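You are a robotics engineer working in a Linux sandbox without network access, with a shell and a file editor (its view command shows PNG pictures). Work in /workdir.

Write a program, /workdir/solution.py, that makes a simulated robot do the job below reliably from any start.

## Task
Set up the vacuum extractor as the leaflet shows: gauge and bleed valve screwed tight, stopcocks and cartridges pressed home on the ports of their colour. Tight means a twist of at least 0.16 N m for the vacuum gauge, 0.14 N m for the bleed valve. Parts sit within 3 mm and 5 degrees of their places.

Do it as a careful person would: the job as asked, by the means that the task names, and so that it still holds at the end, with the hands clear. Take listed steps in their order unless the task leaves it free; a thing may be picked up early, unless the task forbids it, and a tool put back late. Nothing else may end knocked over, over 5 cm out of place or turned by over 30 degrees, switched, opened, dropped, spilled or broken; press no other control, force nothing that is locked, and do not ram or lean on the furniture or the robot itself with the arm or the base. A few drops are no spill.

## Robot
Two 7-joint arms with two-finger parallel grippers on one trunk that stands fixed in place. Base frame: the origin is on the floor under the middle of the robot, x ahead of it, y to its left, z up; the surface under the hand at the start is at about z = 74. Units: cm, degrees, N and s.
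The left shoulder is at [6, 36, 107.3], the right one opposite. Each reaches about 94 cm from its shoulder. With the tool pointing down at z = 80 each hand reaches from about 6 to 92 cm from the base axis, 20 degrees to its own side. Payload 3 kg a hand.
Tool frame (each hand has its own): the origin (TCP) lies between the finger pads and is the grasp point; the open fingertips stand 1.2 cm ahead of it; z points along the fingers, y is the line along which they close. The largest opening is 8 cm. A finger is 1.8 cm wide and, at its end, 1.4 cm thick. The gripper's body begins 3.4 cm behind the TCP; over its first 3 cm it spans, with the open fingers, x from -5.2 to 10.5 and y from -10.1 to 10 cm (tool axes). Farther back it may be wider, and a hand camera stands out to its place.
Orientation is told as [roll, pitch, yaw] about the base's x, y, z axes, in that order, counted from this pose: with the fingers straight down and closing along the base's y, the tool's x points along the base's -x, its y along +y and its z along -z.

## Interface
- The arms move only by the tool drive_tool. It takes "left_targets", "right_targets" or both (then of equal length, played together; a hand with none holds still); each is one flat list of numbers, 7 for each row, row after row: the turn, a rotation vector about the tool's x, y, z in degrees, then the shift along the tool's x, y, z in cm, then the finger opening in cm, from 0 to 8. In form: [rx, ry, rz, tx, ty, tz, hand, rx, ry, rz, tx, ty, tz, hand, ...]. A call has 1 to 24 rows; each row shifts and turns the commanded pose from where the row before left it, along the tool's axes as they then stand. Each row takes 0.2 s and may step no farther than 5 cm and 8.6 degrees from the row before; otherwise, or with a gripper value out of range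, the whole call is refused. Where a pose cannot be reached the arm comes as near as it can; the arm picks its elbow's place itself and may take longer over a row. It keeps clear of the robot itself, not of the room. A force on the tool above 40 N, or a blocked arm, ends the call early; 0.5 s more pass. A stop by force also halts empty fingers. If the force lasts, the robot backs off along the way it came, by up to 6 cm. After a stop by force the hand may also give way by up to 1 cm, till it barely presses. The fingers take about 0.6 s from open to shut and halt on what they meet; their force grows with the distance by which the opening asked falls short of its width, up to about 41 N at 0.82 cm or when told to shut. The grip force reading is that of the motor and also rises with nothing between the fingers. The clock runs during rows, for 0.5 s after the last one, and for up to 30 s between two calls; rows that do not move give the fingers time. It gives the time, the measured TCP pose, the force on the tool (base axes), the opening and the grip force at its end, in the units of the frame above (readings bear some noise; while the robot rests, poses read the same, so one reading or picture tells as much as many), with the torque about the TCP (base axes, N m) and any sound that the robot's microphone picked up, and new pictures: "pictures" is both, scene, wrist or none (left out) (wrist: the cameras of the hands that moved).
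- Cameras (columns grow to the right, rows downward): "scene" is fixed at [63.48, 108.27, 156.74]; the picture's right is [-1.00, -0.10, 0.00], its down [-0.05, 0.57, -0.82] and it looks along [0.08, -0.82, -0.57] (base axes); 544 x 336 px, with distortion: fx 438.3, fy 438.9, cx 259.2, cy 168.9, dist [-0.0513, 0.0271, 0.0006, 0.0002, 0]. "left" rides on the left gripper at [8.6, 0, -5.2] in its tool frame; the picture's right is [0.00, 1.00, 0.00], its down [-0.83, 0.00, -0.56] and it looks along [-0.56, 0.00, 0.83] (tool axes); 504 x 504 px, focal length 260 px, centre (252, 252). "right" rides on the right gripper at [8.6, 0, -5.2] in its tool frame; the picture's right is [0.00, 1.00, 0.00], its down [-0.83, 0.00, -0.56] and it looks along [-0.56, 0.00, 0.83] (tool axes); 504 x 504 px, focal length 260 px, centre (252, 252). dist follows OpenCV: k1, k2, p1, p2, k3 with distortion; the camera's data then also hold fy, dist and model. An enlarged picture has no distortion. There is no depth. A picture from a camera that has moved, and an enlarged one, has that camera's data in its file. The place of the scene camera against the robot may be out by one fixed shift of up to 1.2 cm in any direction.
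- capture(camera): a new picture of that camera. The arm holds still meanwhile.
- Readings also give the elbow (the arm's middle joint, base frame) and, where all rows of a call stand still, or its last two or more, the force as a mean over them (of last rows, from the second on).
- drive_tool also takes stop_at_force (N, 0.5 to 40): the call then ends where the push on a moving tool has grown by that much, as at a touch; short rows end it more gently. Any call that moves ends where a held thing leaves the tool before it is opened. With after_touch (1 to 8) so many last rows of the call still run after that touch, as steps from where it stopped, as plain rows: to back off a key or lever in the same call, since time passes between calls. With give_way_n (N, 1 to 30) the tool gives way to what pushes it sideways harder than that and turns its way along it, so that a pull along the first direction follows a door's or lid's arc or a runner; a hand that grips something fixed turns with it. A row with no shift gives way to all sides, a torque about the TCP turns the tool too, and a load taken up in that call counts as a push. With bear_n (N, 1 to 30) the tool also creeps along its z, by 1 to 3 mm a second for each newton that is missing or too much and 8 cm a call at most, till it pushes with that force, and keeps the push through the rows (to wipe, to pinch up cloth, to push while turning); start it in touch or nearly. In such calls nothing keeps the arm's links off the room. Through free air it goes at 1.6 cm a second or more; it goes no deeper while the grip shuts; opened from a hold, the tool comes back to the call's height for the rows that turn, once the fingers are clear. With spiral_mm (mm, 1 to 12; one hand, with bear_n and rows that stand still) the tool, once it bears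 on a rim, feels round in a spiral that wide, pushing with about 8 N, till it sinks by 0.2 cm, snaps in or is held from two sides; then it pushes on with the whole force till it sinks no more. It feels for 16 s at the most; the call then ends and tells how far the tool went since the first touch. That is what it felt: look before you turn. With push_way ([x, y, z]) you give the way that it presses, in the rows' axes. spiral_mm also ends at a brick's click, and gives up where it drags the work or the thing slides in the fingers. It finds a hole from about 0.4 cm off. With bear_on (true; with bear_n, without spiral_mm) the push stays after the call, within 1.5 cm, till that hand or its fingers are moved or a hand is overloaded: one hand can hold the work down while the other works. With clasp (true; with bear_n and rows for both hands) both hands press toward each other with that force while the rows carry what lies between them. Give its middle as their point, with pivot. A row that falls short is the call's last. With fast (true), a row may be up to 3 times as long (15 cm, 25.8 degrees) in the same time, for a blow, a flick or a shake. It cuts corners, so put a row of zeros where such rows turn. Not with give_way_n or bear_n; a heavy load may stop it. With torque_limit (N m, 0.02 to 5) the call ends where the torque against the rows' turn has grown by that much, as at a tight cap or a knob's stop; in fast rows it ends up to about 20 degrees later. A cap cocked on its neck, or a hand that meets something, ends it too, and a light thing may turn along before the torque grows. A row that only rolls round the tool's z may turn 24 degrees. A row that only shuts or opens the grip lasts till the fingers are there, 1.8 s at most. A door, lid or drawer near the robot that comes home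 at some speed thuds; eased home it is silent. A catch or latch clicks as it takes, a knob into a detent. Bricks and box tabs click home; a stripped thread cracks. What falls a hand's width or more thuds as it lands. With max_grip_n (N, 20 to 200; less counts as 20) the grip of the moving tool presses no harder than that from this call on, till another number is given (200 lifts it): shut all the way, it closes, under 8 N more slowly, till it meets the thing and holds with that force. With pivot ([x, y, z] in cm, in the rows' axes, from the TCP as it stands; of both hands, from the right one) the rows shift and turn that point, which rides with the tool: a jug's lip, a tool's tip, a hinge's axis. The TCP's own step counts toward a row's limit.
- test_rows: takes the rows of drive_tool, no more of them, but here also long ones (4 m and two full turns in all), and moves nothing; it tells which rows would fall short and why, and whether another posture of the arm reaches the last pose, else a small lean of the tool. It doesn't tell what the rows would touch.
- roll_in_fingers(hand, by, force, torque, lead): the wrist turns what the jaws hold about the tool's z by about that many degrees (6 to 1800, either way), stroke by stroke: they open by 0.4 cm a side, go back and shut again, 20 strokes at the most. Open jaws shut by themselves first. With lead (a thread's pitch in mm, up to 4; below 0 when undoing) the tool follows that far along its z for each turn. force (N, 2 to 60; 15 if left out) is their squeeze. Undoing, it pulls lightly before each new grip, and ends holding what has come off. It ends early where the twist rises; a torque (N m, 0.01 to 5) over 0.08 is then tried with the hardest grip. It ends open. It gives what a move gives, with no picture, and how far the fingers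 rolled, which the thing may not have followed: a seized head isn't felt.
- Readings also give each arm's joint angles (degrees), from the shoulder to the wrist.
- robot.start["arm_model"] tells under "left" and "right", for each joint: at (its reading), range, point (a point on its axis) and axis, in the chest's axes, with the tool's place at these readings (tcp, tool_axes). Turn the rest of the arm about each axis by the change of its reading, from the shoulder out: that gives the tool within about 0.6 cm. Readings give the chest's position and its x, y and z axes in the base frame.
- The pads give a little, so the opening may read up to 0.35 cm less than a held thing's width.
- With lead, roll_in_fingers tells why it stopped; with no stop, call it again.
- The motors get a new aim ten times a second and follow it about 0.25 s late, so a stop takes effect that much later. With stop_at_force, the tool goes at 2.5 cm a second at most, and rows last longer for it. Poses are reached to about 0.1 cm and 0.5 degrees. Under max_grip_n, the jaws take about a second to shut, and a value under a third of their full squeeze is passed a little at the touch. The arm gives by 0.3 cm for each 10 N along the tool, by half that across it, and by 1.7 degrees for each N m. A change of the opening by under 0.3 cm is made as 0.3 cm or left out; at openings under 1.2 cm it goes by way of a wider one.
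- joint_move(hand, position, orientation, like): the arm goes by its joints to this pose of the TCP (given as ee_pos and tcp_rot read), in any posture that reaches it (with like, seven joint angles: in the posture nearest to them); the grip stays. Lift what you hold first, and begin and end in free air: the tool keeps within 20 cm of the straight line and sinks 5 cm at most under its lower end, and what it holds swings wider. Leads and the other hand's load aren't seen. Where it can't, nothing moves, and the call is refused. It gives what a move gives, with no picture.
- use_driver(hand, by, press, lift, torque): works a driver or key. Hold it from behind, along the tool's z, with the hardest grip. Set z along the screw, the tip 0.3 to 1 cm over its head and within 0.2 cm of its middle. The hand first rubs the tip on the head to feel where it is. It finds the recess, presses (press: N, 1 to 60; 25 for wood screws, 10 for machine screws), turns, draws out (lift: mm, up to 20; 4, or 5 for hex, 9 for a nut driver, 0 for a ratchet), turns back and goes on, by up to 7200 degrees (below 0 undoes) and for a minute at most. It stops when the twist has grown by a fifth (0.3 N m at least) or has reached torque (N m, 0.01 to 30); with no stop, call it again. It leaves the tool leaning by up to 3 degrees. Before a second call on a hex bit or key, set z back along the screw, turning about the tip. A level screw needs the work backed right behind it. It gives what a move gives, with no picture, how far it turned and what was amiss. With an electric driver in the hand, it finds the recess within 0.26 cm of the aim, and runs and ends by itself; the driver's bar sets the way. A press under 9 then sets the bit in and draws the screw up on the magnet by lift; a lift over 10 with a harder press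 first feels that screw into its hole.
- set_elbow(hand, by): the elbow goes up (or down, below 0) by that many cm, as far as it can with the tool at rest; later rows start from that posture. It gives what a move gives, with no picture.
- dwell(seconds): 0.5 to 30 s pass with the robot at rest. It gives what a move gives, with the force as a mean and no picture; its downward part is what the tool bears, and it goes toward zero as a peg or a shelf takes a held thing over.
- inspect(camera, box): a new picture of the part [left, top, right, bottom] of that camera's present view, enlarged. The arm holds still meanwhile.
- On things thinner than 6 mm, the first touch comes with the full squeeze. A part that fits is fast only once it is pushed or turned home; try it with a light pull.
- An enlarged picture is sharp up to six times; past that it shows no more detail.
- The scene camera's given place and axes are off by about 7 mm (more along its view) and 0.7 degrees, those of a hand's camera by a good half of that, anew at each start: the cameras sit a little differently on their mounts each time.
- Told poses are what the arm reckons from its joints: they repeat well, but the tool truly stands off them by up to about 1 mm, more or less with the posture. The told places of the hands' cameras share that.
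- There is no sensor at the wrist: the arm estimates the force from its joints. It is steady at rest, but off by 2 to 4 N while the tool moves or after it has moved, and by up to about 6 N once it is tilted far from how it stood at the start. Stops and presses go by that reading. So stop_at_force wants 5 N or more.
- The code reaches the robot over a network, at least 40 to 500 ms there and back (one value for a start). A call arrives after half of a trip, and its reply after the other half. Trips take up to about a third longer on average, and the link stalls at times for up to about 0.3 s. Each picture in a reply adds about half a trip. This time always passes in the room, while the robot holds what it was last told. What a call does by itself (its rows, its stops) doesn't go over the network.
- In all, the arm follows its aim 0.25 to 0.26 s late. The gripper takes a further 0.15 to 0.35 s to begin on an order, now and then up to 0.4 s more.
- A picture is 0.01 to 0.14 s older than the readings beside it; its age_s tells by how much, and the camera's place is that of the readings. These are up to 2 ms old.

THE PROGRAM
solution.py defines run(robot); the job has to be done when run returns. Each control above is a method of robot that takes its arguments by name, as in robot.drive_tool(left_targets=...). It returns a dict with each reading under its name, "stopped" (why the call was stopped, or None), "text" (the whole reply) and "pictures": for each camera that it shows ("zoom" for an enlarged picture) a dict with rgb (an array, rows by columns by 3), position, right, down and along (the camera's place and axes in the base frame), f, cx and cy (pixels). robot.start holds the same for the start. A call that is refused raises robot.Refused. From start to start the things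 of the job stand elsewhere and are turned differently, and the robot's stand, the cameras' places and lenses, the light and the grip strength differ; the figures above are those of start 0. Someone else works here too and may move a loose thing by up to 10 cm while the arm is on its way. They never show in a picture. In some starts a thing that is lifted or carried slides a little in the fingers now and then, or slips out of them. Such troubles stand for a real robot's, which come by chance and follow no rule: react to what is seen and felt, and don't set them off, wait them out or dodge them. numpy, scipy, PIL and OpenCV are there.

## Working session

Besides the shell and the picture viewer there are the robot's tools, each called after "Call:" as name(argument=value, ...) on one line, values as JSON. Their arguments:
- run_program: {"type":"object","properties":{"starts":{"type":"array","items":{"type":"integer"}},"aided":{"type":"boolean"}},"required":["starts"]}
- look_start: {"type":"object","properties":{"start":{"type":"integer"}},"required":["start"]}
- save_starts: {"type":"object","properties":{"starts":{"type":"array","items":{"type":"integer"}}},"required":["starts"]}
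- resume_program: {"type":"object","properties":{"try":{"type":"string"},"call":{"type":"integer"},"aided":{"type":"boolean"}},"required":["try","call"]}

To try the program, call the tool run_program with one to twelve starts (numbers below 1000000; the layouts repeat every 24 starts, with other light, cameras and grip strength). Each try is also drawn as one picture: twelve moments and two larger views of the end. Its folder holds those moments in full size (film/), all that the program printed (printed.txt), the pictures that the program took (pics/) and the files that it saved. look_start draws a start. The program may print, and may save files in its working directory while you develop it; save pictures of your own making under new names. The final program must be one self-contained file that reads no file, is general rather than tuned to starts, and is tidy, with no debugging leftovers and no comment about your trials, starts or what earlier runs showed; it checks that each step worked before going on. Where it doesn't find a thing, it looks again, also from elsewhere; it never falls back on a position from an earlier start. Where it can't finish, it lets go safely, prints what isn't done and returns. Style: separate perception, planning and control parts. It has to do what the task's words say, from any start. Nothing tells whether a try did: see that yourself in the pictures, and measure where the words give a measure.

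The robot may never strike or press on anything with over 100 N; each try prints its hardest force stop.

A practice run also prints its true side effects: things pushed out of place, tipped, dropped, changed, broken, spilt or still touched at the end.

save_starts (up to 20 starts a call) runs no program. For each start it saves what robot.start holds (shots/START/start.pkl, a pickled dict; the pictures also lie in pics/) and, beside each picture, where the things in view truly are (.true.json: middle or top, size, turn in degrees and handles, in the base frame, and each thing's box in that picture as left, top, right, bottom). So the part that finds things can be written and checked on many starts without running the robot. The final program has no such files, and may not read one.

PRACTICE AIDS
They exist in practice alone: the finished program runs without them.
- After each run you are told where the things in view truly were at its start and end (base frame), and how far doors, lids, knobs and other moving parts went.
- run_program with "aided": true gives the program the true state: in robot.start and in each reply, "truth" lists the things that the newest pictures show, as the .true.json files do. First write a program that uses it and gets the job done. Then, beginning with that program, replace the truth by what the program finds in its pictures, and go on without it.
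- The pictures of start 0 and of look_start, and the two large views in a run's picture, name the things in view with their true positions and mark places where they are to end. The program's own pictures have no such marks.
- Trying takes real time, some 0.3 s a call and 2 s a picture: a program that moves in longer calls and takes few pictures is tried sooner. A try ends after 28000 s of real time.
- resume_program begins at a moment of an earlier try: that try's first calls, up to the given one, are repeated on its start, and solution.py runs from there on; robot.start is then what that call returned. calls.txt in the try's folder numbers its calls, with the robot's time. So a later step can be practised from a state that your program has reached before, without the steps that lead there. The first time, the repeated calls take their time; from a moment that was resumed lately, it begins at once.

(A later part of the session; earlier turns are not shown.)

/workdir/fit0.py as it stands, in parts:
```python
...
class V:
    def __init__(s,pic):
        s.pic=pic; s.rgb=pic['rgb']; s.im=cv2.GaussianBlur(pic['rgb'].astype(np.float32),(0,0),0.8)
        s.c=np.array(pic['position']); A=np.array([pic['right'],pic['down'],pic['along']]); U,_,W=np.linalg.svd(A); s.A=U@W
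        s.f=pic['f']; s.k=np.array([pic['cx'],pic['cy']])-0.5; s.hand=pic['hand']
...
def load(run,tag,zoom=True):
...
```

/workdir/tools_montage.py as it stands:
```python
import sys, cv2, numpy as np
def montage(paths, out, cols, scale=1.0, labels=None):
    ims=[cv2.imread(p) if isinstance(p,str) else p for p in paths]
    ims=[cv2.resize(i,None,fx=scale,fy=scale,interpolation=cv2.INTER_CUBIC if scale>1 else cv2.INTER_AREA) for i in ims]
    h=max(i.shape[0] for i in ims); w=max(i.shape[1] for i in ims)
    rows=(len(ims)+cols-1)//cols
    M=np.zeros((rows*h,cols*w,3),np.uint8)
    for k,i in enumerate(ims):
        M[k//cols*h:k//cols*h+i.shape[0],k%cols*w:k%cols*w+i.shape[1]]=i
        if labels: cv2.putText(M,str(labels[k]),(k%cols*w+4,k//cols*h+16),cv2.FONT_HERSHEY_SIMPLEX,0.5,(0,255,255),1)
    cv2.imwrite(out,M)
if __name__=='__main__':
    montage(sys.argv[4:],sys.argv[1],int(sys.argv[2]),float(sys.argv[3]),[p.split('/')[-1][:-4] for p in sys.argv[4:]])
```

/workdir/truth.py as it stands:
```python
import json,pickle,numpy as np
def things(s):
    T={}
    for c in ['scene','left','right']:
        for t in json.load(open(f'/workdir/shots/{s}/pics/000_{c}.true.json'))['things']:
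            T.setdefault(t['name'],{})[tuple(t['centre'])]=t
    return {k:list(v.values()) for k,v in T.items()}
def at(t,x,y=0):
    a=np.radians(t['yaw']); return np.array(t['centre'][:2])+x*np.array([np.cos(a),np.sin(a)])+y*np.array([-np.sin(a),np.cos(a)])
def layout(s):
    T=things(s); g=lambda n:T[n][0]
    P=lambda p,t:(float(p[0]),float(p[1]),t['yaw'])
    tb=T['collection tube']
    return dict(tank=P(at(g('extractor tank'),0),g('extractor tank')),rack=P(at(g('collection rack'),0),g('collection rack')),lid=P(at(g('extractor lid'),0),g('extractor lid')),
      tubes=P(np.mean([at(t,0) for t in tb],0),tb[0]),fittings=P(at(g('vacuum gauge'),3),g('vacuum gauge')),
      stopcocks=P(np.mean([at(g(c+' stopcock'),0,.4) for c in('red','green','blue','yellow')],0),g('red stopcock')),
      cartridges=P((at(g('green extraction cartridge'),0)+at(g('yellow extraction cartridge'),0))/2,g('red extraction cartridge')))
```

View /workdir/tmp/m.png

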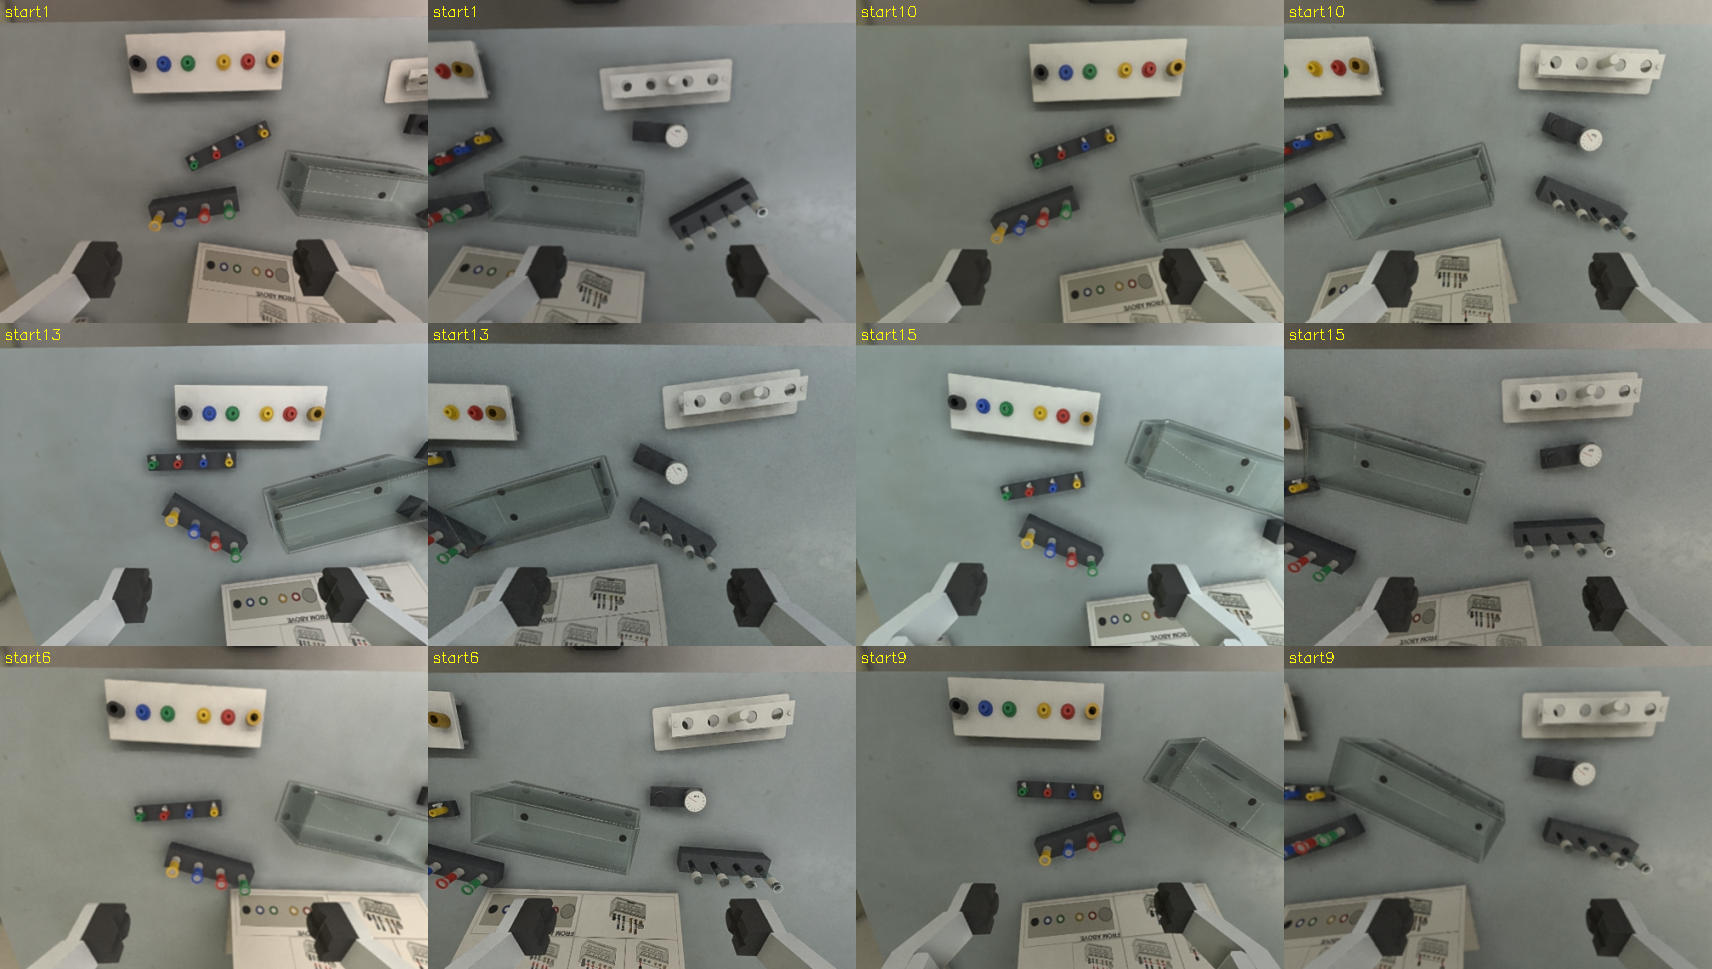

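```bash
cd /workdir; mkdir -p src
cat > src/1_geometry.py <<'E'
"""Sets up the vacuum extractor in the leaflet's order.

Steps: tank, rack, four tubes, lid, gauge and bleed valve, stopcocks, cartridges.
Sections: geometry, models, perception, planning, control, job.
Units are cm, degrees, N and N m; a pose is a 4 x 4 matrix in the base frame.
"""
import itertools

import cv2
import numpy as np
from scipy.spatial.transform import Rotation


class Trouble(Exception):
    """A step did not go as it should."""


# ======================================================================
# Geometry
# ======================================================================

def frame(x=0.0, y=0.0, z=0.0, yaw=0.0):
    pose = turn(0, 0, yaw)
    pose[:3, 3] = x, y, z
    return pose


def turn(rx, ry, rz):
    """The pose of a rotation vector."""
    pose = np.eye(4)
    pose[:3, :3] = Rotation.from_rotvec([rx, ry, rz], degrees=True).as_matrix()
    return pose


def rotvec(pose):
    return Rotation.from_matrix(pose[:3, :3]).as_rotvec(degrees=True)


def inv(pose):
    return np.linalg.inv(pose)


def apply(pose, points):
    return np.asarray(points, float) @ pose[:3, :3].T + pose[:3, 3]


def moved(pose, shift):
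    """The pose shifted along the base axes."""
    return frame(*shift) @ pose


def raised(pose, height):
    return moved(pose, (0, 0, height))


def yaw_of(pose):
    return float(np.degrees(np.arctan2(pose[1, 0], pose[0, 0])))


def tilt_of(pose):
    return float(np.degrees(np.arccos(np.clip(pose[2, 2], -1, 1))))


def upright(pose):
    return frame(*pose[:3, 3], yaw_of(pose))


def wrap(angle):
    return (angle + 180) % 360 - 180


def apart(a, b):
    """Distance and angle between two poses."""
    step = inv(a) @ b
    return float(np.linalg.norm(step[:3, 3])), float(np.linalg.norm(rotvec(step)))


FINGERS_DOWN = np.diag([-1.0, 1.0, -1.0, 1.0])


def tool_at(point, yaw=0.0, pitch=0.0):
    """A tool pose; with a pitch above 0 the fingers lean toward the camera's side."""
    return frame(*point, yaw) @ turn(0, pitch, 0) @ FINGERS_DOWN


# ======================================================================
# Models of the things
# ======================================================================

class Shape:
    """A rigid thing in its own frame: the edges it shows and the room it takes."""

    def __init__(self):
        self.points = np.zeros((0, 3))
        self.tangents = np.zeros((0, 3))
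        self.pillars = []
        self.solids = []

    def _edge(self, points, tangents):
        self.points = np.vstack([self.points, points])
        self.tangents = np.vstack([self.tangents, tangents])
        return self

    def ring(self, x, y, z, radius, count=24):
        angle = np.linspace(0, 2 * np.pi, count, endpoint=False)
        cos, sin, zero = np.cos(angle), np.sin(angle), np.zeros(count)
        return self._edge(np.c_[x + radius * cos, y + radius * sin, z + zero], np.c_[-sin, cos, zero])

    def line(self, start, end, spacing=0.5):
        start, span = np.array(start, float), np.subtract(end, start)
        length = np.linalg.norm(span)
        count = max(2, round(length / spacing))
        share = (np.arange(count)[:, None] + 0.5) / count
        return self._edge(start + share * span, np.tile(span / length, (count, 1)))

    def rectangle(self, half_x, half_y, z, corner=0.2):
        for side in (-1, 1):
            self.line((corner - half_x, side * half_y, z), (half_x - corner, side * half_y, z))
            self.line((side * half_x, corner - half_y, z), (side * half_x, half_y - corner, z), 0.35)
        return self

    def pillar(self, x, y, radius, z0, z1):
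        """The outline of an upright cylinder, which depends on where it is seen from."""
        self.pillars.append((x, y, radius, z0, z1))
        return self

    def cylinder(self, x, y, radius, z0, z1, opaque=True):
        self.solids.append((True, np.array([x, y, (z0 + z1) / 2]),
                            np.array([radius, radius, (z1 - z0) / 2]), opaque))
        return self

    def box(self, low, high, opaque=True):
        self.solids.append((False, np.add(low, high) / 2, np.abs(np.subtract(high, low)) / 2, opaque))
        return self

    def joined(self, parts):
        """A new shape: this one with upright parts, given as (shape, (x, y, z))."""
        whole = Shape()
        for shape, (x, y, z) in [(self, (0, 0, 0)), *parts]:
            whole._edge(shape.points + (x, y, z), shape.tangents)
            whole.pillars += [(px + x, py + y, r, z0 + z, z1 + z) for px, py, r, z0, z1 in shape.pillars]
            whole.solids += [(kind, mid + (x, y, z), half, opaque) for kind, mid, half, opaque in shape.solids]
        return whole

    def edges(self, eye):
        """Points and tangents of the edges that the thing itself does not hide from the eye."""
        seen = Shape()._edge(self.points, self.tangents)
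        for x, y, radius, z0, z1 in self.pillars:
            distance = np.hypot(eye[0] - x, eye[1] - y)
            if distance > 1.5 * radius:
                bearing = np.arctan2(eye[1] - y, eye[0] - x)
                for angle in bearing + np.arccos(radius / distance) * np.array([-1, 1]):
                    px, py = x + radius * np.cos(angle), y + radius * np.sin(angle)
                    seen.line((px, py, z0), (px, py, z1), 0.15 if z1 - z0 < 3 else 0.3)
        shown = ~self.hides(seen.points, eye, -0.03)
        return seen.points[shown], seen.tangents[shown]

    def hides(self, points, eye, margin):
        """Which of the points lie behind the opaque solids, grown by the margin."""
        ray = eye - points
        ray[np.abs(ray) < 1e-9] = 1e-9
        hidden = np.zeros(len(points), bool)
        for is_round, middle, half, opaque in self.solids:
            if not opaque:
                continue
            start, size = points - middle, half + margin
            first, second = (-size - start) / ray, (size - start) / ray
            enter, leave = np.minimum(first, second).max(1), np.maximum(first, second).min(1)
            if is_round:
                a, b = (ray[:, :2] ** 2).sum(1), (ray[:, :2] * start[:, :2]).sum(1)
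                root = np.sqrt(np.maximum(b * b - a * ((start[:, :2] ** 2).sum(1) - size[0] ** 2), 0))
                enter, leave = np.maximum(enter, (-b - root) / a), np.minimum(leave, (root - b) / a)
            hidden |= np.maximum(enter, 0) < np.minimum(leave, 1)
        return hidden

    def distance(self, points):
        """The least distance of the points from the solids; below 0 inside them."""
        least = np.inf
        for is_round, middle, half, _ in self.solids:
            out = np.abs(points - middle) - half
            if is_round:
                out = np.c_[np.linalg.norm((points - middle)[:, :2], axis=1) - half[0], out[:, 2]]
            gap = np.linalg.norm(np.maximum(out, 0), axis=1) + np.minimum(out.max(1), 0)
            least = min(least, gap.min())
        return least

    def skin(self, spacing=0.5):
        """Points spread over the surface of the solids."""
        skin = []
        for is_round, middle, half, _ in self.solids:
            axes = [np.linspace(-h, h, int(np.ceil(2 * h / spacing)) + 1) for h in half]
            grid = np.stack(np.meshgrid(*axes), -1).reshape(-1, 3)
            grid = grid[np.isclose(np.abs(grid), half).any(1)]
            if is_round:
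                grid[:, :2] /= np.maximum(np.linalg.norm(grid[:, :2], axis=1) / half[0], 1)[:, None]
            skin.append(middle + grid)
        return np.vstack(skin)


# Long things lie along their own x and face their own -y; z = 0 is their foot.
PORTS = (-6.6, -2.8, 2.8, 6.6)
BOSSES = {"gauge": -10.4, "valve": 10.4}
SLOTS = (-6.75, -2.25, 2.25, 6.75)
COLOURS = ("red", "yellow", "green", "blue")
TANK_RIM = 11.7
TANK_FLOOR = 0.6
RACK_BASE = 0.4
RACK_SHELF = 6.0
LID_UNDERSIDE = 2.5
LID_TOP = 3.4
SOCKET_TOP = 4.4
BOSS_TOP = 5.2
LUER = 0.75
STEM = 1.05
HEIGHT = {"rack": 10.1, "tube": 9.7, "gauge": 3.9, "valve": 3.7, "stopcock": 3.5, "cartridge": 7.4}
WIDTH = {"rack": 1.4, "tube": 1.6, "gauge": 4.0, "valve": 2.6, "stopcock": 1.2, "cartridge": 1.55}


def tank_shape():
    shape = Shape().rectangle(12.15, 4.16, 11.57)
    for x, y in itertools.product((-1, 1), repeat=2):
        shape.ring(10 * x, 2.8 * y, 0.1, 0.795, 32)
        shape.line((12.1 * x, 4.1 * y, 0.5), (12.1 * x, 4.1 * y, 11), 1.0)
    for side in (-1, 1):
        shape.line((-3, -4.2, 2.25 + 0.67 * side), (3, -4.2, 2.25 + 0.67 * side), 0.4)
        shape.line((3 * side, -4.2, 1.6), (3 * side, -4.2, 2.9), 0.3)
        shape.box((-12.2, 3.7 * side, 0), (12.2, 4.2 * side, TANK_RIM), False)
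        shape.box((11.7 * side, -4.2, 0), (12.2 * side, 4.2, TANK_RIM), False)
    return shape.box((-12.2, -4.2, 0), (12.2, 4.2, TANK_FLOOR), False)


def rack_shape():
    shape = Shape().rectangle(11.455, 3.47, 0.34, 0.6).box((-11.45, -3.47, 0), (11.45, 3.47, 0.34))
    for z in (1.79, RACK_SHELF):
        shape.rectangle(9.0, 1.6, z).box((-9, -1.6, z - 0.4), (9, 1.6, z))
        for x in PORTS:
            shape.ring(x, 0, z, 0.848)
    shape.ring(0, 0, 10.1, 0.55).pillar(0, 0, 0.7, 6.1, 9.9)
    return shape.cylinder(0, 0, 0.7, 0, 10.05)


def lid_shape():
    shape = Shape().rectangle(12.18, 4.195, 3.27).rectangle(12.18, 4.195, 2.55)
    shape.box((-12.18, -4.195, 2.55), (12.18, 4.195, 3.27))
    for x in PORTS:
        shape.ring(x, 0, 3.43, 1.187, 40).ring(x, 0, SOCKET_TOP, 0.652)
        shape.cylinder(x, 0, 0.65, LID_TOP, SOCKET_TOP)
    for x in BOSSES.values():
        shape.ring(x, 0, BOSS_TOP, 1.095, 32).ring(x, 0, BOSS_TOP, 0.62).ring(x, 0, LID_TOP, 1.1, 32)
        shape.pillar(x, 0, 1.095, LID_TOP, BOSS_TOP).cylinder(x, 0, 1.095, LID_TOP - 0.1, BOSS_TOP)
    for x, y in itertools.product((-11.1, 11.1), (-3.15, 3.15)):
        shape.cylinder(x, y, 0.4, 0, LID_UNDERSIDE)
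    return shape


def tube_shape():
    shape = Shape().ring(0, 0, 7.34, 0.82, 32).ring(0, 0, 8.94, 0.82, 32).ring(0, 0, 9.66, 0.8)
    shape.pillar(0, 0, 0.82, 7.34, 8.94).pillar(0, 0, 0.8, 0.3, 7.3)
    return shape.cylinder(0, 0, 0.82, 7.34, 8.94).cylinder(0, 0, 0.8, 0, 9.7, False)


def gauge_shape():
    shape = Shape().ring(0, 0, 3.9, 1.8, 64).pillar(0, 0, 1.99, 1.9, 3.75).ring(0, 0, 1.85, 1.98, 48)
    shape.pillar(0, 0, 0.5, 0.2, STEM).ring(0, 0, 0.17, 0.5)
    return shape.cylinder(0, 0, 1.99, 1.8, 3.85).cylinder(0, 0, 0.75, STEM, 1.8).cylinder(0, 0, 0.5, 0, STEM)


def valve_shape():
    shape = Shape().ring(0, 0, 3.64, 1.25, 48).pillar(0, 0, 1.27, 2.15, 3.55).ring(0, 0, 2.1, 1.25, 32)
    shape.pillar(0, 0, 0.49, 0.2, STEM).ring(0, 0, 0.17, 0.49).ring(0, 0, 1.12, 0.8)
    return shape.cylinder(0, 0, 1.25, 2.05, 3.64).cylinder(0, 0, 0.8, STEM, 2.05).cylinder(0, 0, 0.49, 0, STEM)


def stopcock_shape():
    shape = Shape().ring(0, 0, 3.48, 0.6, 32).ring(0, 0, 3.5, 0.31, 16).ring(0, 0, 0.8, 0.6, 32)
    shape.pillar(0, 0, 0.605, 0.85, 3.4).pillar(0, 0, 0.195, 0.1, 0.7)
    shape.cylinder(0, 0, 0.6, LUER, 3.48).cylinder(0, 0, 0.2, 0, LUER)
    return shape.box((-0.2, -1.4, 0.95), (0.2, -1.0, 2.8)).box((-0.3, -1.0, 1.35), (0.3, -0.5, 2.0))


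def cartridge_shape():
    shape = Shape().ring(0, 0, 7.4, 1.03, 40).ring(0, 0, 7.4, 0.63).ring(0, 0, 7.2, 1.03, 32)
    shape.ring(0, 0, 4.82, 0.78, 32).ring(0, 0, 6.6, 0.78, 32).ring(0, 0, 1.1, 0.75)
    shape.pillar(0, 0, 0.78, 4.82, 6.6).pillar(0, 0, 0.75, 1.15, 4.8).pillar(0, 0, 0.195, 0.1, 0.7)
    return shape.cylinder(0, 0, 0.75, 1.1, 7.2).cylinder(0, 0, 1.03, 7.2, 7.4).cylinder(0, 0, 0.2, 0, 1.1)


def holder_shape(half_x, half_y, height):
    shape = Shape().rectangle(half_x, half_y, height).rectangle(half_x, half_y, 0.02)
    return shape.box((-half_x, -half_y, -0.5), (half_x, half_y, height))


def hand_shape(opening):
    """The gripper in its tool frame."""
    shape = Shape().box((-1.9, -10, -6), (1.9, 10, -3.45)).box((-2.6, -10.2, -12), (2.6, 10.2, -6))
    shape.box((-5.2, -1.7, -8.5), (-2.5, 1.7, -4.5)).box((6.7, -1.5, -8.5), (11.2, 1.5, -3.4), False)
    shape.cylinder(0, 0, 4.6, -24, -11, False)
    for side in (-1, 1):
        for half_x, inner, outer, z0, z1 in ((0.9, 0, 1.42, -0.6, 1.17), (0.95, 0.85, 1.75, -1.1, -0.6),
                                             (1.0, 1.1, 2.15, -1.7, -1.1), (1.05, 1.05, 2.55, -3.45, -1.7)):
            shape.box((-half_x, side * (opening / 2 + inner), z0), (half_x, side * (opening / 2 + outer), z1))
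    return shape


SHAPES = {"tank": tank_shape(), "rack": rack_shape(), "lid": lid_shape(), "tube": tube_shape(),
          "gauge": gauge_shape(), "valve": valve_shape(), "stopcock": stopcock_shape(),
          "cartridge": cartridge_shape(),
          "tube holder": holder_shape(8.8, 2.06, 3.42), "fitting holder": holder_shape(4.75, 1.75, 1.65),
          "stopcock holder": holder_shape(8.22, 1.48, 1.4), "cartridge holder": holder_shape(8.78, 2.03, 3.6)}

# What each holder is delivered with: kind, and the place of its foot.
STOCK = {"tube holder": [("tube", (x, 0, 0.5)) for x in SLOTS],
         "fitting holder": [("gauge", (-3, 0, 0.6)), ("valve", (3, 0, 0.6))],
         "stopcock holder": [("stopcock", (x, 0, 0.63)) for x in SLOTS],
         "cartridge holder": [("cartridge", (x, 0, 0.52)) for x in SLOTS]}
E
cat > src/2_perception.py <<'E'


# ======================================================================
# Perception
# ======================================================================

class View:
    """A picture with its camera, and the things known to stand in the way."""

    def __init__(self, picture, correction, screens=()):
        self.rgb = picture["rgb"]
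        self.smooth = cv2.GaussianBlur(self.rgb.astype(np.float32), (0, 0), 0.8)
        self.told = camera_pose(picture)
        self.pose = self.told @ correction
        self.focal = picture["f"]
        self.centre = np.array([picture["cx"], picture["cy"]]) - 0.5
        self.size = np.array(self.rgb.shape[1::-1])
        self.screens = list(screens)
        self._field = None

    @property
    def eye(self):
        return self.pose[:3, 3]

    def project(self, points):
        local = (points - self.eye) @ self.pose[:3, :3]
        return self.centre + self.focal * local[..., :2] / np.maximum(local[..., 2:], 0.1)

    def normals(self, points, tangents):
        along = self.project(points + 0.01 * tangents) - self.project(points)
        along /= np.linalg.norm(along, axis=-1, keepdims=True) + 1e-12
        return np.stack([-along[..., 1], along[..., 0]], -1)

    def scale(self, point):
        """Pixels per cm at a point."""
        return self.focal / max(1.0, (point - self.eye) @ self.pose[:3, 2])

    def shows(self, points):
        pixels = self.project(points)
        shown = ((pixels > 3) & (pixels < self.size - 4)).all(1)
        for shape, pose in self.screens:
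            back = inv(pose)
            shown &= ~shape.hides(apply(back, points), apply(back, self.eye), 0.04)
        return shown

    def edges(self, shape, pose):
        """The edge points of a shape that show in this picture, with their tangents."""
        points, tangents = shape.edges(apply(inv(pose), self.eye))
        points, tangents = apply(pose, points), tangents @ pose[:3, :3].T
        shown = self.shows(points)
        return points[shown], tangents[shown]

    @property
    def field(self):
        """Edge directions as doubled angles; the length saturates at 1 with the contrast."""
        if self._field is None:
            gx, gy = (cv2.Sobel(self.smooth, cv2.CV_32F, *order, scale=1 / 8) for order in ((1, 0), (0, 1)))
            field = np.dstack([(gx * gx - gy * gy).sum(2), (2 * gx * gy).sum(2)])
            power = np.linalg.norm(field, axis=2, keepdims=True)
            self._field = field / (power + max(6.0, 10 * float(np.median(power))))
        return self._field

    def colours(self, points):
        """The colours at those of the points that show."""
        pixels = np.rint(self.project(points[self.shows(points)])).astype(int)
        return self.smooth[pixels[:, 1], pixels[:, 0]]


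def camera_pose(picture):
    pose = frame(*picture["position"])
    axes = np.column_stack([picture["right"], picture["down"], picture["along"]])
    pose[:3, :3] = Rotation.from_matrix(axes).as_matrix()
    return pose


def sweep(view, shape, pose, shifts, yaws, step, most=160):
    """How well the picture's edges agree with the shape, for each yaw and level shift of its pose."""
    origin = pose[:3, 3]
    field = cv2.GaussianBlur(view.field, (0, 0), max(0.5, 0.45 * step * view.scale(origin)))
    axes = view.pose[:3, :3]
    offsets = (np.c_[shifts, np.zeros(len(shifts))] @ axes).astype(np.float32)
    scores = np.zeros((len(yaws), len(shifts)))
    for row, yaw in enumerate(yaws):
        points, tangents = view.edges(shape, frame(*origin, yaw) @ frame(*-origin) @ pose)
        if len(points) < 8:
            continue
        some = np.unique(np.linspace(0, len(points) - 1, most).astype(int))
        points, tangents = points[some], tangents[some]
        nx, ny = view.normals(points, tangents).T
        doubled = np.c_[nx * nx - ny * ny, 2 * nx * ny].astype(np.float32).ravel()
        local = ((points - view.eye) @ axes).astype(np.float32)
        zoom = np.float32(view.focal) / np.maximum(offsets[:, 2:] + local[:, 2], np.float32(0.1))
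        u, v = ((offsets[:, k:k + 1] + local[:, k]) * zoom + np.float32(view.centre[k]) for k in (0, 1))
        scores[row] = cv2.remap(field, u, v, cv2.INTER_LINEAR).reshape(len(shifts), -1) @ doubled / len(points)
    return scores


def candidates(view, shape, pose, spans, yaws, step, count=1):
    """The poses that agree best with the picture, within the spans (x, y) and yaws about a pose."""
    xs, ys = (np.arange(-round(span / step), round(span / step) + 1) * step for span in spans)
    shifts = np.stack(np.meshgrid(xs, ys), -1).reshape(-1, 2)
    yaws = np.asarray(yaws, float)
    scores = sweep(view, shape, pose, shifts, yaws, step)
    origin, found = pose[:3, 3], []
    for _ in range(count):
        row, column = np.unravel_index(scores.argmax(), scores.shape)
        found.append(frame(*origin + np.r_[shifts[column], 0], yaws[row]) @ frame(*-origin) @ pose)
        near = np.linalg.norm(shifts - shifts[column], axis=1) < 2.5 * step
        scores[np.ix_(np.abs(wrap(yaws - yaws[row])) < 10, near)] = -1
    return found


def edge_offsets(view, pixels, normals, reach):
    """Where the picture's edge lies along each normal (pixels), and its contrast."""
    steps = np.arange(-reach - 1, reach + 1.01, 0.5)
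    profile = 0
    for side in (-2, 0, 2):
        spots = pixels[:, None] + steps[:, None] * normals[:, None] + side * (normals[:, None, ::-1] * (-1, 1))
        profile = profile + cv2.remap(view.smooth, spots.astype(np.float32), None, cv2.INTER_CUBIC,
                                      borderMode=cv2.BORDER_REPLICATE) / 3
    slope = np.linalg.norm(profile[:, 2:] - profile[:, :-2], axis=2)
    before, middle, after, steps = slope[:, :-2], slope[:, 1:-1], slope[:, 2:], steps[2:-2]
    merit = np.where((middle >= before) & (middle > after), middle, 0) * np.exp(-(steps / reach) ** 2)
    best = (np.arange(len(pixels)), merit.argmax(1))
    bend = np.minimum(before[best] - 2 * middle[best] + after[best], -1e-6)
    offsets = steps[best[1]] + np.clip(0.25 * (before[best] - after[best]) / bend, -0.5, 0.5)
    return offsets, np.where(merit[best] > 0, middle[best], 0)


def edge_equations(view, shape, pose, reach, frames):
    """Weighted linear equations for the small motions, in the frames, that lay the shape on the picture."""
    points, tangents = view.edges(shape, pose)
    if len(points) == 0:
        return np.zeros((0, 6 * len(frames))), np.zeros(0)
    normals = view.normals(points, tangents)
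    offsets, contrast = edge_offsets(view, view.project(points), normals, reach)
    weight = np.sqrt(np.clip((contrast - 1.5) / 8, 0, 1) / (1 + (offsets / max(0.6, reach / 4)) ** 2))
    local = (points - view.eye) @ view.pose[:3, :3]
    pull = np.c_[normals, -(normals * local[:, :2]).sum(1) / local[:, 2]] * (view.focal / local[:, 2:])
    pull = pull @ view.pose[:3, :3].T
    columns = []
    for about in frames:
        columns += [pull @ about[:3, :3], np.cross(points - about[:3, 3], pull) @ about[:3, :3] * np.pi / 180]
    weight /= EDGE_NOISE
    return np.hstack(columns) * weight[:, None], offsets * weight


def twist(motion):
    return frame(*motion[:3]) @ turn(*motion[3:])


# The error of one edge point in pixels, allowing for neighbours that err alike.
EDGE_NOISE = 2.5
# How far a pose is trusted: along x, y, z and about x, y, z.
STANDING = (3, 3, 0.04, 0.05, 0.05, 20)
FREE = (3, 3, 1, 3, 3, 20)


def fit(views, shape, guess, trust, slack=0.25, about=None):
    """The pose that lays the shape's edges on the pictures', from a guess that is off by up to the slack."""
    about = upright(guess) if about is None else about
    prior = np.diag(1 / np.array(trust, float))
    motion, pose = np.zeros(6), guess
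    for share in (1, 1, 0.6, 0.6, 0.3, 0.3, 0.15, 0.1, 0, 0):
        blocks = [edge_equations(view, shape, pose, max(2.5, share * slack * view.scale(pose[:3, 3])),
                                 [about @ frame(*motion[:3])]) for view in views]
        matrix = np.vstack([block[0] for block in blocks] + [prior])
        wanted = np.concatenate([block[1] for block in blocks] + [-prior @ motion])
        motion = motion + np.linalg.lstsq(matrix, wanted, rcond=None)[0]
        pose = about @ twist(motion) @ inv(about) @ guess
    return pose


def agreement(views, shape, pose):
    """The share, roughly, of the shape's edges that the pictures bear out."""
    marks = []
    for view in views:
        points, tangents = view.edges(shape, pose)
        if len(points):
            normals, pixels = view.normals(points, tangents), view.project(points)
            doubled = np.c_[normals[:, 0] ** 2 - normals[:, 1] ** 2, 2 * normals.prod(1)]
            seen = cv2.remap(view.field, pixels[None].astype(np.float32), None, cv2.INTER_LINEAR)[0]
            marks.append((seen * doubled).sum(1))
    count = sum(map(len, marks))
    return float(np.concatenate(marks).sum() / max(count, 30)) if count else 0.0


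def search_bench(view, shape, middle, spans, yaws):
    """Where on the bench a standing thing shows best: (agreement, pose), the best first."""
    found = []
    for rough in candidates(view, shape, frame(*middle), spans, yaws, 0.55, 12):
        near = candidates(view, shape, rough, (0.6, 0.6), np.arange(-4, 4.1, 1.33), 0.15)[0]
        pose = fit([view], shape, near, (3, 3, 0.2, 0.2, 0.2, 20), 0.3)
        found.append((agreement([view], shape, pose), pose))
    return sorted(found, key=lambda entry: -entry[0])


def calibrate(groups, shape, poses):
    """The correction of a hand camera's mount, from groups of views of one standing thing.

    The views of a group differ only by a turn of the wrist. The poses are the thing's as each
    view shows it by the told mount. Gives the correction and the thing's pose.
    """
    views = [view for group in groups for view in group]
    seen = [inv(view.told) @ pose for view, pose in zip(views, poses)]
    corners = np.array(list(itertools.product((-8, 8), (-3, 3), (0, 6))), float)
    start = frame(*np.mean([pose[:3, 3] for pose in poses], 0), yaw_of(poses[0]))
    trust = np.r_[[0.6] * 3, [0.6] * 3, 5, 5, 0.3, 0.1, 0.1, 20, ([0.04] * 3 + [0.06] * 3) * len(groups)]
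    values = np.zeros(len(trust))
    for reach in (None, None, 8, 5, 4, 3, 2.5, 2.5, 2.5):
        correction, pose = twist(values[:6]), start @ twist(values[6:12])
        matrix, wanted = [np.diag(1 / trust)], [-values / trust]
        for index, group in enumerate(groups):
            columns = np.r_[:12, 12 + 6 * index:18 + 6 * index]
            there = pose @ twist(values[columns[12:]])
            for view in group:
                view.pose = view.told @ correction
                frames = [view.pose, there, there]
                if reach is None:
                    shown = apply(view.pose @ seen[views.index(view)], corners)
                    block, error = point_equations(apply(there, corners), shown, frames)
                else:
                    block, error = edge_equations(view, shape, there, reach, frames)
                rows = np.zeros((len(error), len(values)))
                rows[:, columns] = block * np.repeat([-1, 1, 1], 6)
                matrix.append(rows)
                wanted.append(error)
        values = values + np.linalg.lstsq(np.vstack(matrix), np.concatenate(wanted), rcond=None)[0]
    return twist(values[:6]), start @ twist(values[6:12])


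def point_equations(points, targets, frames):
    """Linear equations for the small motions, in the frames, that bring points onto targets."""
    pull, spots = np.tile(np.eye(3), (len(points), 1)) / 0.15, np.repeat(points, 3, 0)
    columns = []
    for about in frames:
        columns += [pull @ about[:3, :3], np.cross(spots - about[:3, 3], pull) @ about[:3, :3] * np.pi / 180]
    return np.hstack(columns), (targets - points).ravel() / 0.15


HUES = {"red": 2, "yellow": 46, "green": 145, "blue": 225}


def colour_name(colours):
    """The name of the strong colour that most of the samples have, or None."""
    if len(colours) == 0:
        return None
    hsv = cv2.cvtColor(np.float32(colours)[None] / 255, cv2.COLOR_RGB2HSV)[0]
    strong = (hsv[:, 1] > 0.42) & (hsv[:, 2] > 0.1)
    votes = {name: np.mean(strong & (np.abs(wrap(hsv[:, 0] - hue)) < 25)) for name, hue in HUES.items()}
    name = max(votes, key=votes.get)
    return name if votes[name] > 0.4 else None


def ring_colour(view, pose, x, z, radius):
    return colour_name(view.colours(apply(pose, Shape().ring(x, 0, z, radius).points)))
E
cat > dev.py <<'E'
"""helpers for offline work: from dev import *"""
import glob,pickle,time
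_src=''.join(open(f).read() for f in sorted(glob.glob('/workdir/src/[1-5]_*.py')))
exec(compile(_src,'solution','exec'))
from tools_montage import montage
from truth import layout
def overlay(view,items,gain=1.3,r=14):
    im=cv2.convertScaleAbs(view.rgb[...,::-1],alpha=gain)
    for shape,pose in items:
        for u in view.project(view.edges(shape,pose)[0]): cv2.circle(im,tuple((u*16).astype(int)),r,(255,0,255),-1,cv2.LINE_AA,4)
    return im
E
cat > t_search.py <<'E'
from dev import *
ims=[]
for d in sorted(glob.glob('runs/009*/log.pkl')):
    s=int(d[14:-8]); T=layout(s); out=[]
    for p in pickle.load(open(d,'rb')):
        tool=frame(*p['pose'][0]); tool[:3,:3]=p['pose'][1]
        v=View(p,np.eye(4),[(hand_shape(8),tool)]); items=[]
        for name,key in {'left':[('tank','tank'),('rack','rack'),('tube holder','tubes'),('fitting holder','fittings')],'right':[('lid','lid'),('stopcock holder','stopcocks'),('cartridge holder','cartridges')]}[p['hand']]:
            sh=SHAPES[name].joined([(SHAPES[k],a) for k,a in STOCK.get(name,[])]); t=time.time()
            r=search_bench(v,sh,(73,v.eye[1],74),(22,28),np.arange(-150,-29,4))
            a,P=r[0]; other=max([b for b,Q in r if np.linalg.norm(Q[:2,3]-P[:2,3])>1]+[0])
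            out.append('%s %.2f/%.2f (%.1f,%.1f,%.0f) %.1fs'%(key[:4],a,other,P[0,3]-T[key][0],P[1,3]-T[key][1],yaw_of(P)-T[key][2],time.time()-t)); items.append((sh,P))
        ims.append(overlay(v,items,r=8)[40:420])
    print(s,' | '.join(out))
montage(ims[:4],'tmp/m.png',4,0.85)
E
python3 t_search.py
```

```text
1 tank 0.52/0.27 (0.3,0.5,1) 1.3s | rack 0.85/0.51 (0.3,0.2,1) 1.5s | tube 0.58/0.43 (0.0,0.3,0) 2.2s | fitt 0.66/0.48 (0.2,0.1,1) 1.2s | lid 0.93/0.56 (-0.5,-0.5,0) 2.3s | stop 0.80/0.59 (-0.6,-0.4,1) 2.2s | cart 0.76/0.55 (-0.5,-0.2,1) 2.8s
10 tank 0.56/0.30 (-0.1,0.5,-1) 1.4s | rack 0.84/0.44 (0.2,0.7,-0) 1.5s | tube 0.52/0.33 (0.2,0.6,-1) 2.2s | fitt 0.57/0.40 (0.2,0.6,-0) 1.6s | lid 0.93/0.57 (0.3,0.2,0) 2.5s | stop 0.80/0.60 (0.3,0.3,-0) 2.2s | cart 0.76/0.57 (0.3,0.3,0) 2.0s
13 tank 0.58/0.32 (-0.5,-0.1,-0) 1.5s | rack 0.87/0.49 (-0.2,-0.0,-0) 1.6s | tube 0.47/0.35 (-0.2,-0.1,-0) 2.2s | fitt 0.62/0.40 (-0.2,-0.2,-0) 1.6s | lid 0.94/0.55 (-0.1,1.2,0) 1.9s | stop 0.80/0.62 (-0.2,1.1,-0) 1.6s | cart 0.76/0.58 (-0.2,1.2,1) 2.1s
15 tank 0.56/0.26 (0.4,-0.1,-0) 1.5s | rack 0.85/0.45 (0.3,-0.2,-0) 1.7s | tube 0.58/0.42 (0.3,-0.1,0) 1.8s | fitt 0.59/0.36 (0.3,-0.3,0) 1.2s | lid 0.93/0.52 (-0.2,-0.0,-1) 1.9s | stop 0.73/0.57 (-0.4,0.0,0) 1.6s | cart 0.71/0.54 (-0.4,0.0,-0) 2.2s
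6 tank 0.64/0.31 (0.3,0.1,-0) 1.3s | rack 0.88/0.49 (0.4,0.1,-0) 1.5s | tube 0.61/0.43 (0.5,0.2,0) 1.5s | fitt 0.63/0.38 (0.4,0.0,-0) 1.0s | lid 0.91/0.54 (-0.1,-0.0,0) 2.2s | stop 0.73/0.56 (0.0,-0.1,0) 1.7s | cart 0.68/0.54 (0.1,-0.1,1) 2.6s
9 tank 0.61/0.24 (0.0,0.2,-0) 1.2s | rack 0.83/0.47 (-0.1,0.3,1) 1.6s | tube 0.48/0.34 (-0.1,0.4,-0) 2.1s | fitt 0.56/0.41 (0.0,0.3,3) 1.6s | lid 0.91/0.54 (0.2,0.2,-0) 2.5s | stop 0.76/0.58 (0.0,0.2,0) 2.4s | cart 0.74/0.56 (-0.1,0.2,1) 2.6s
```

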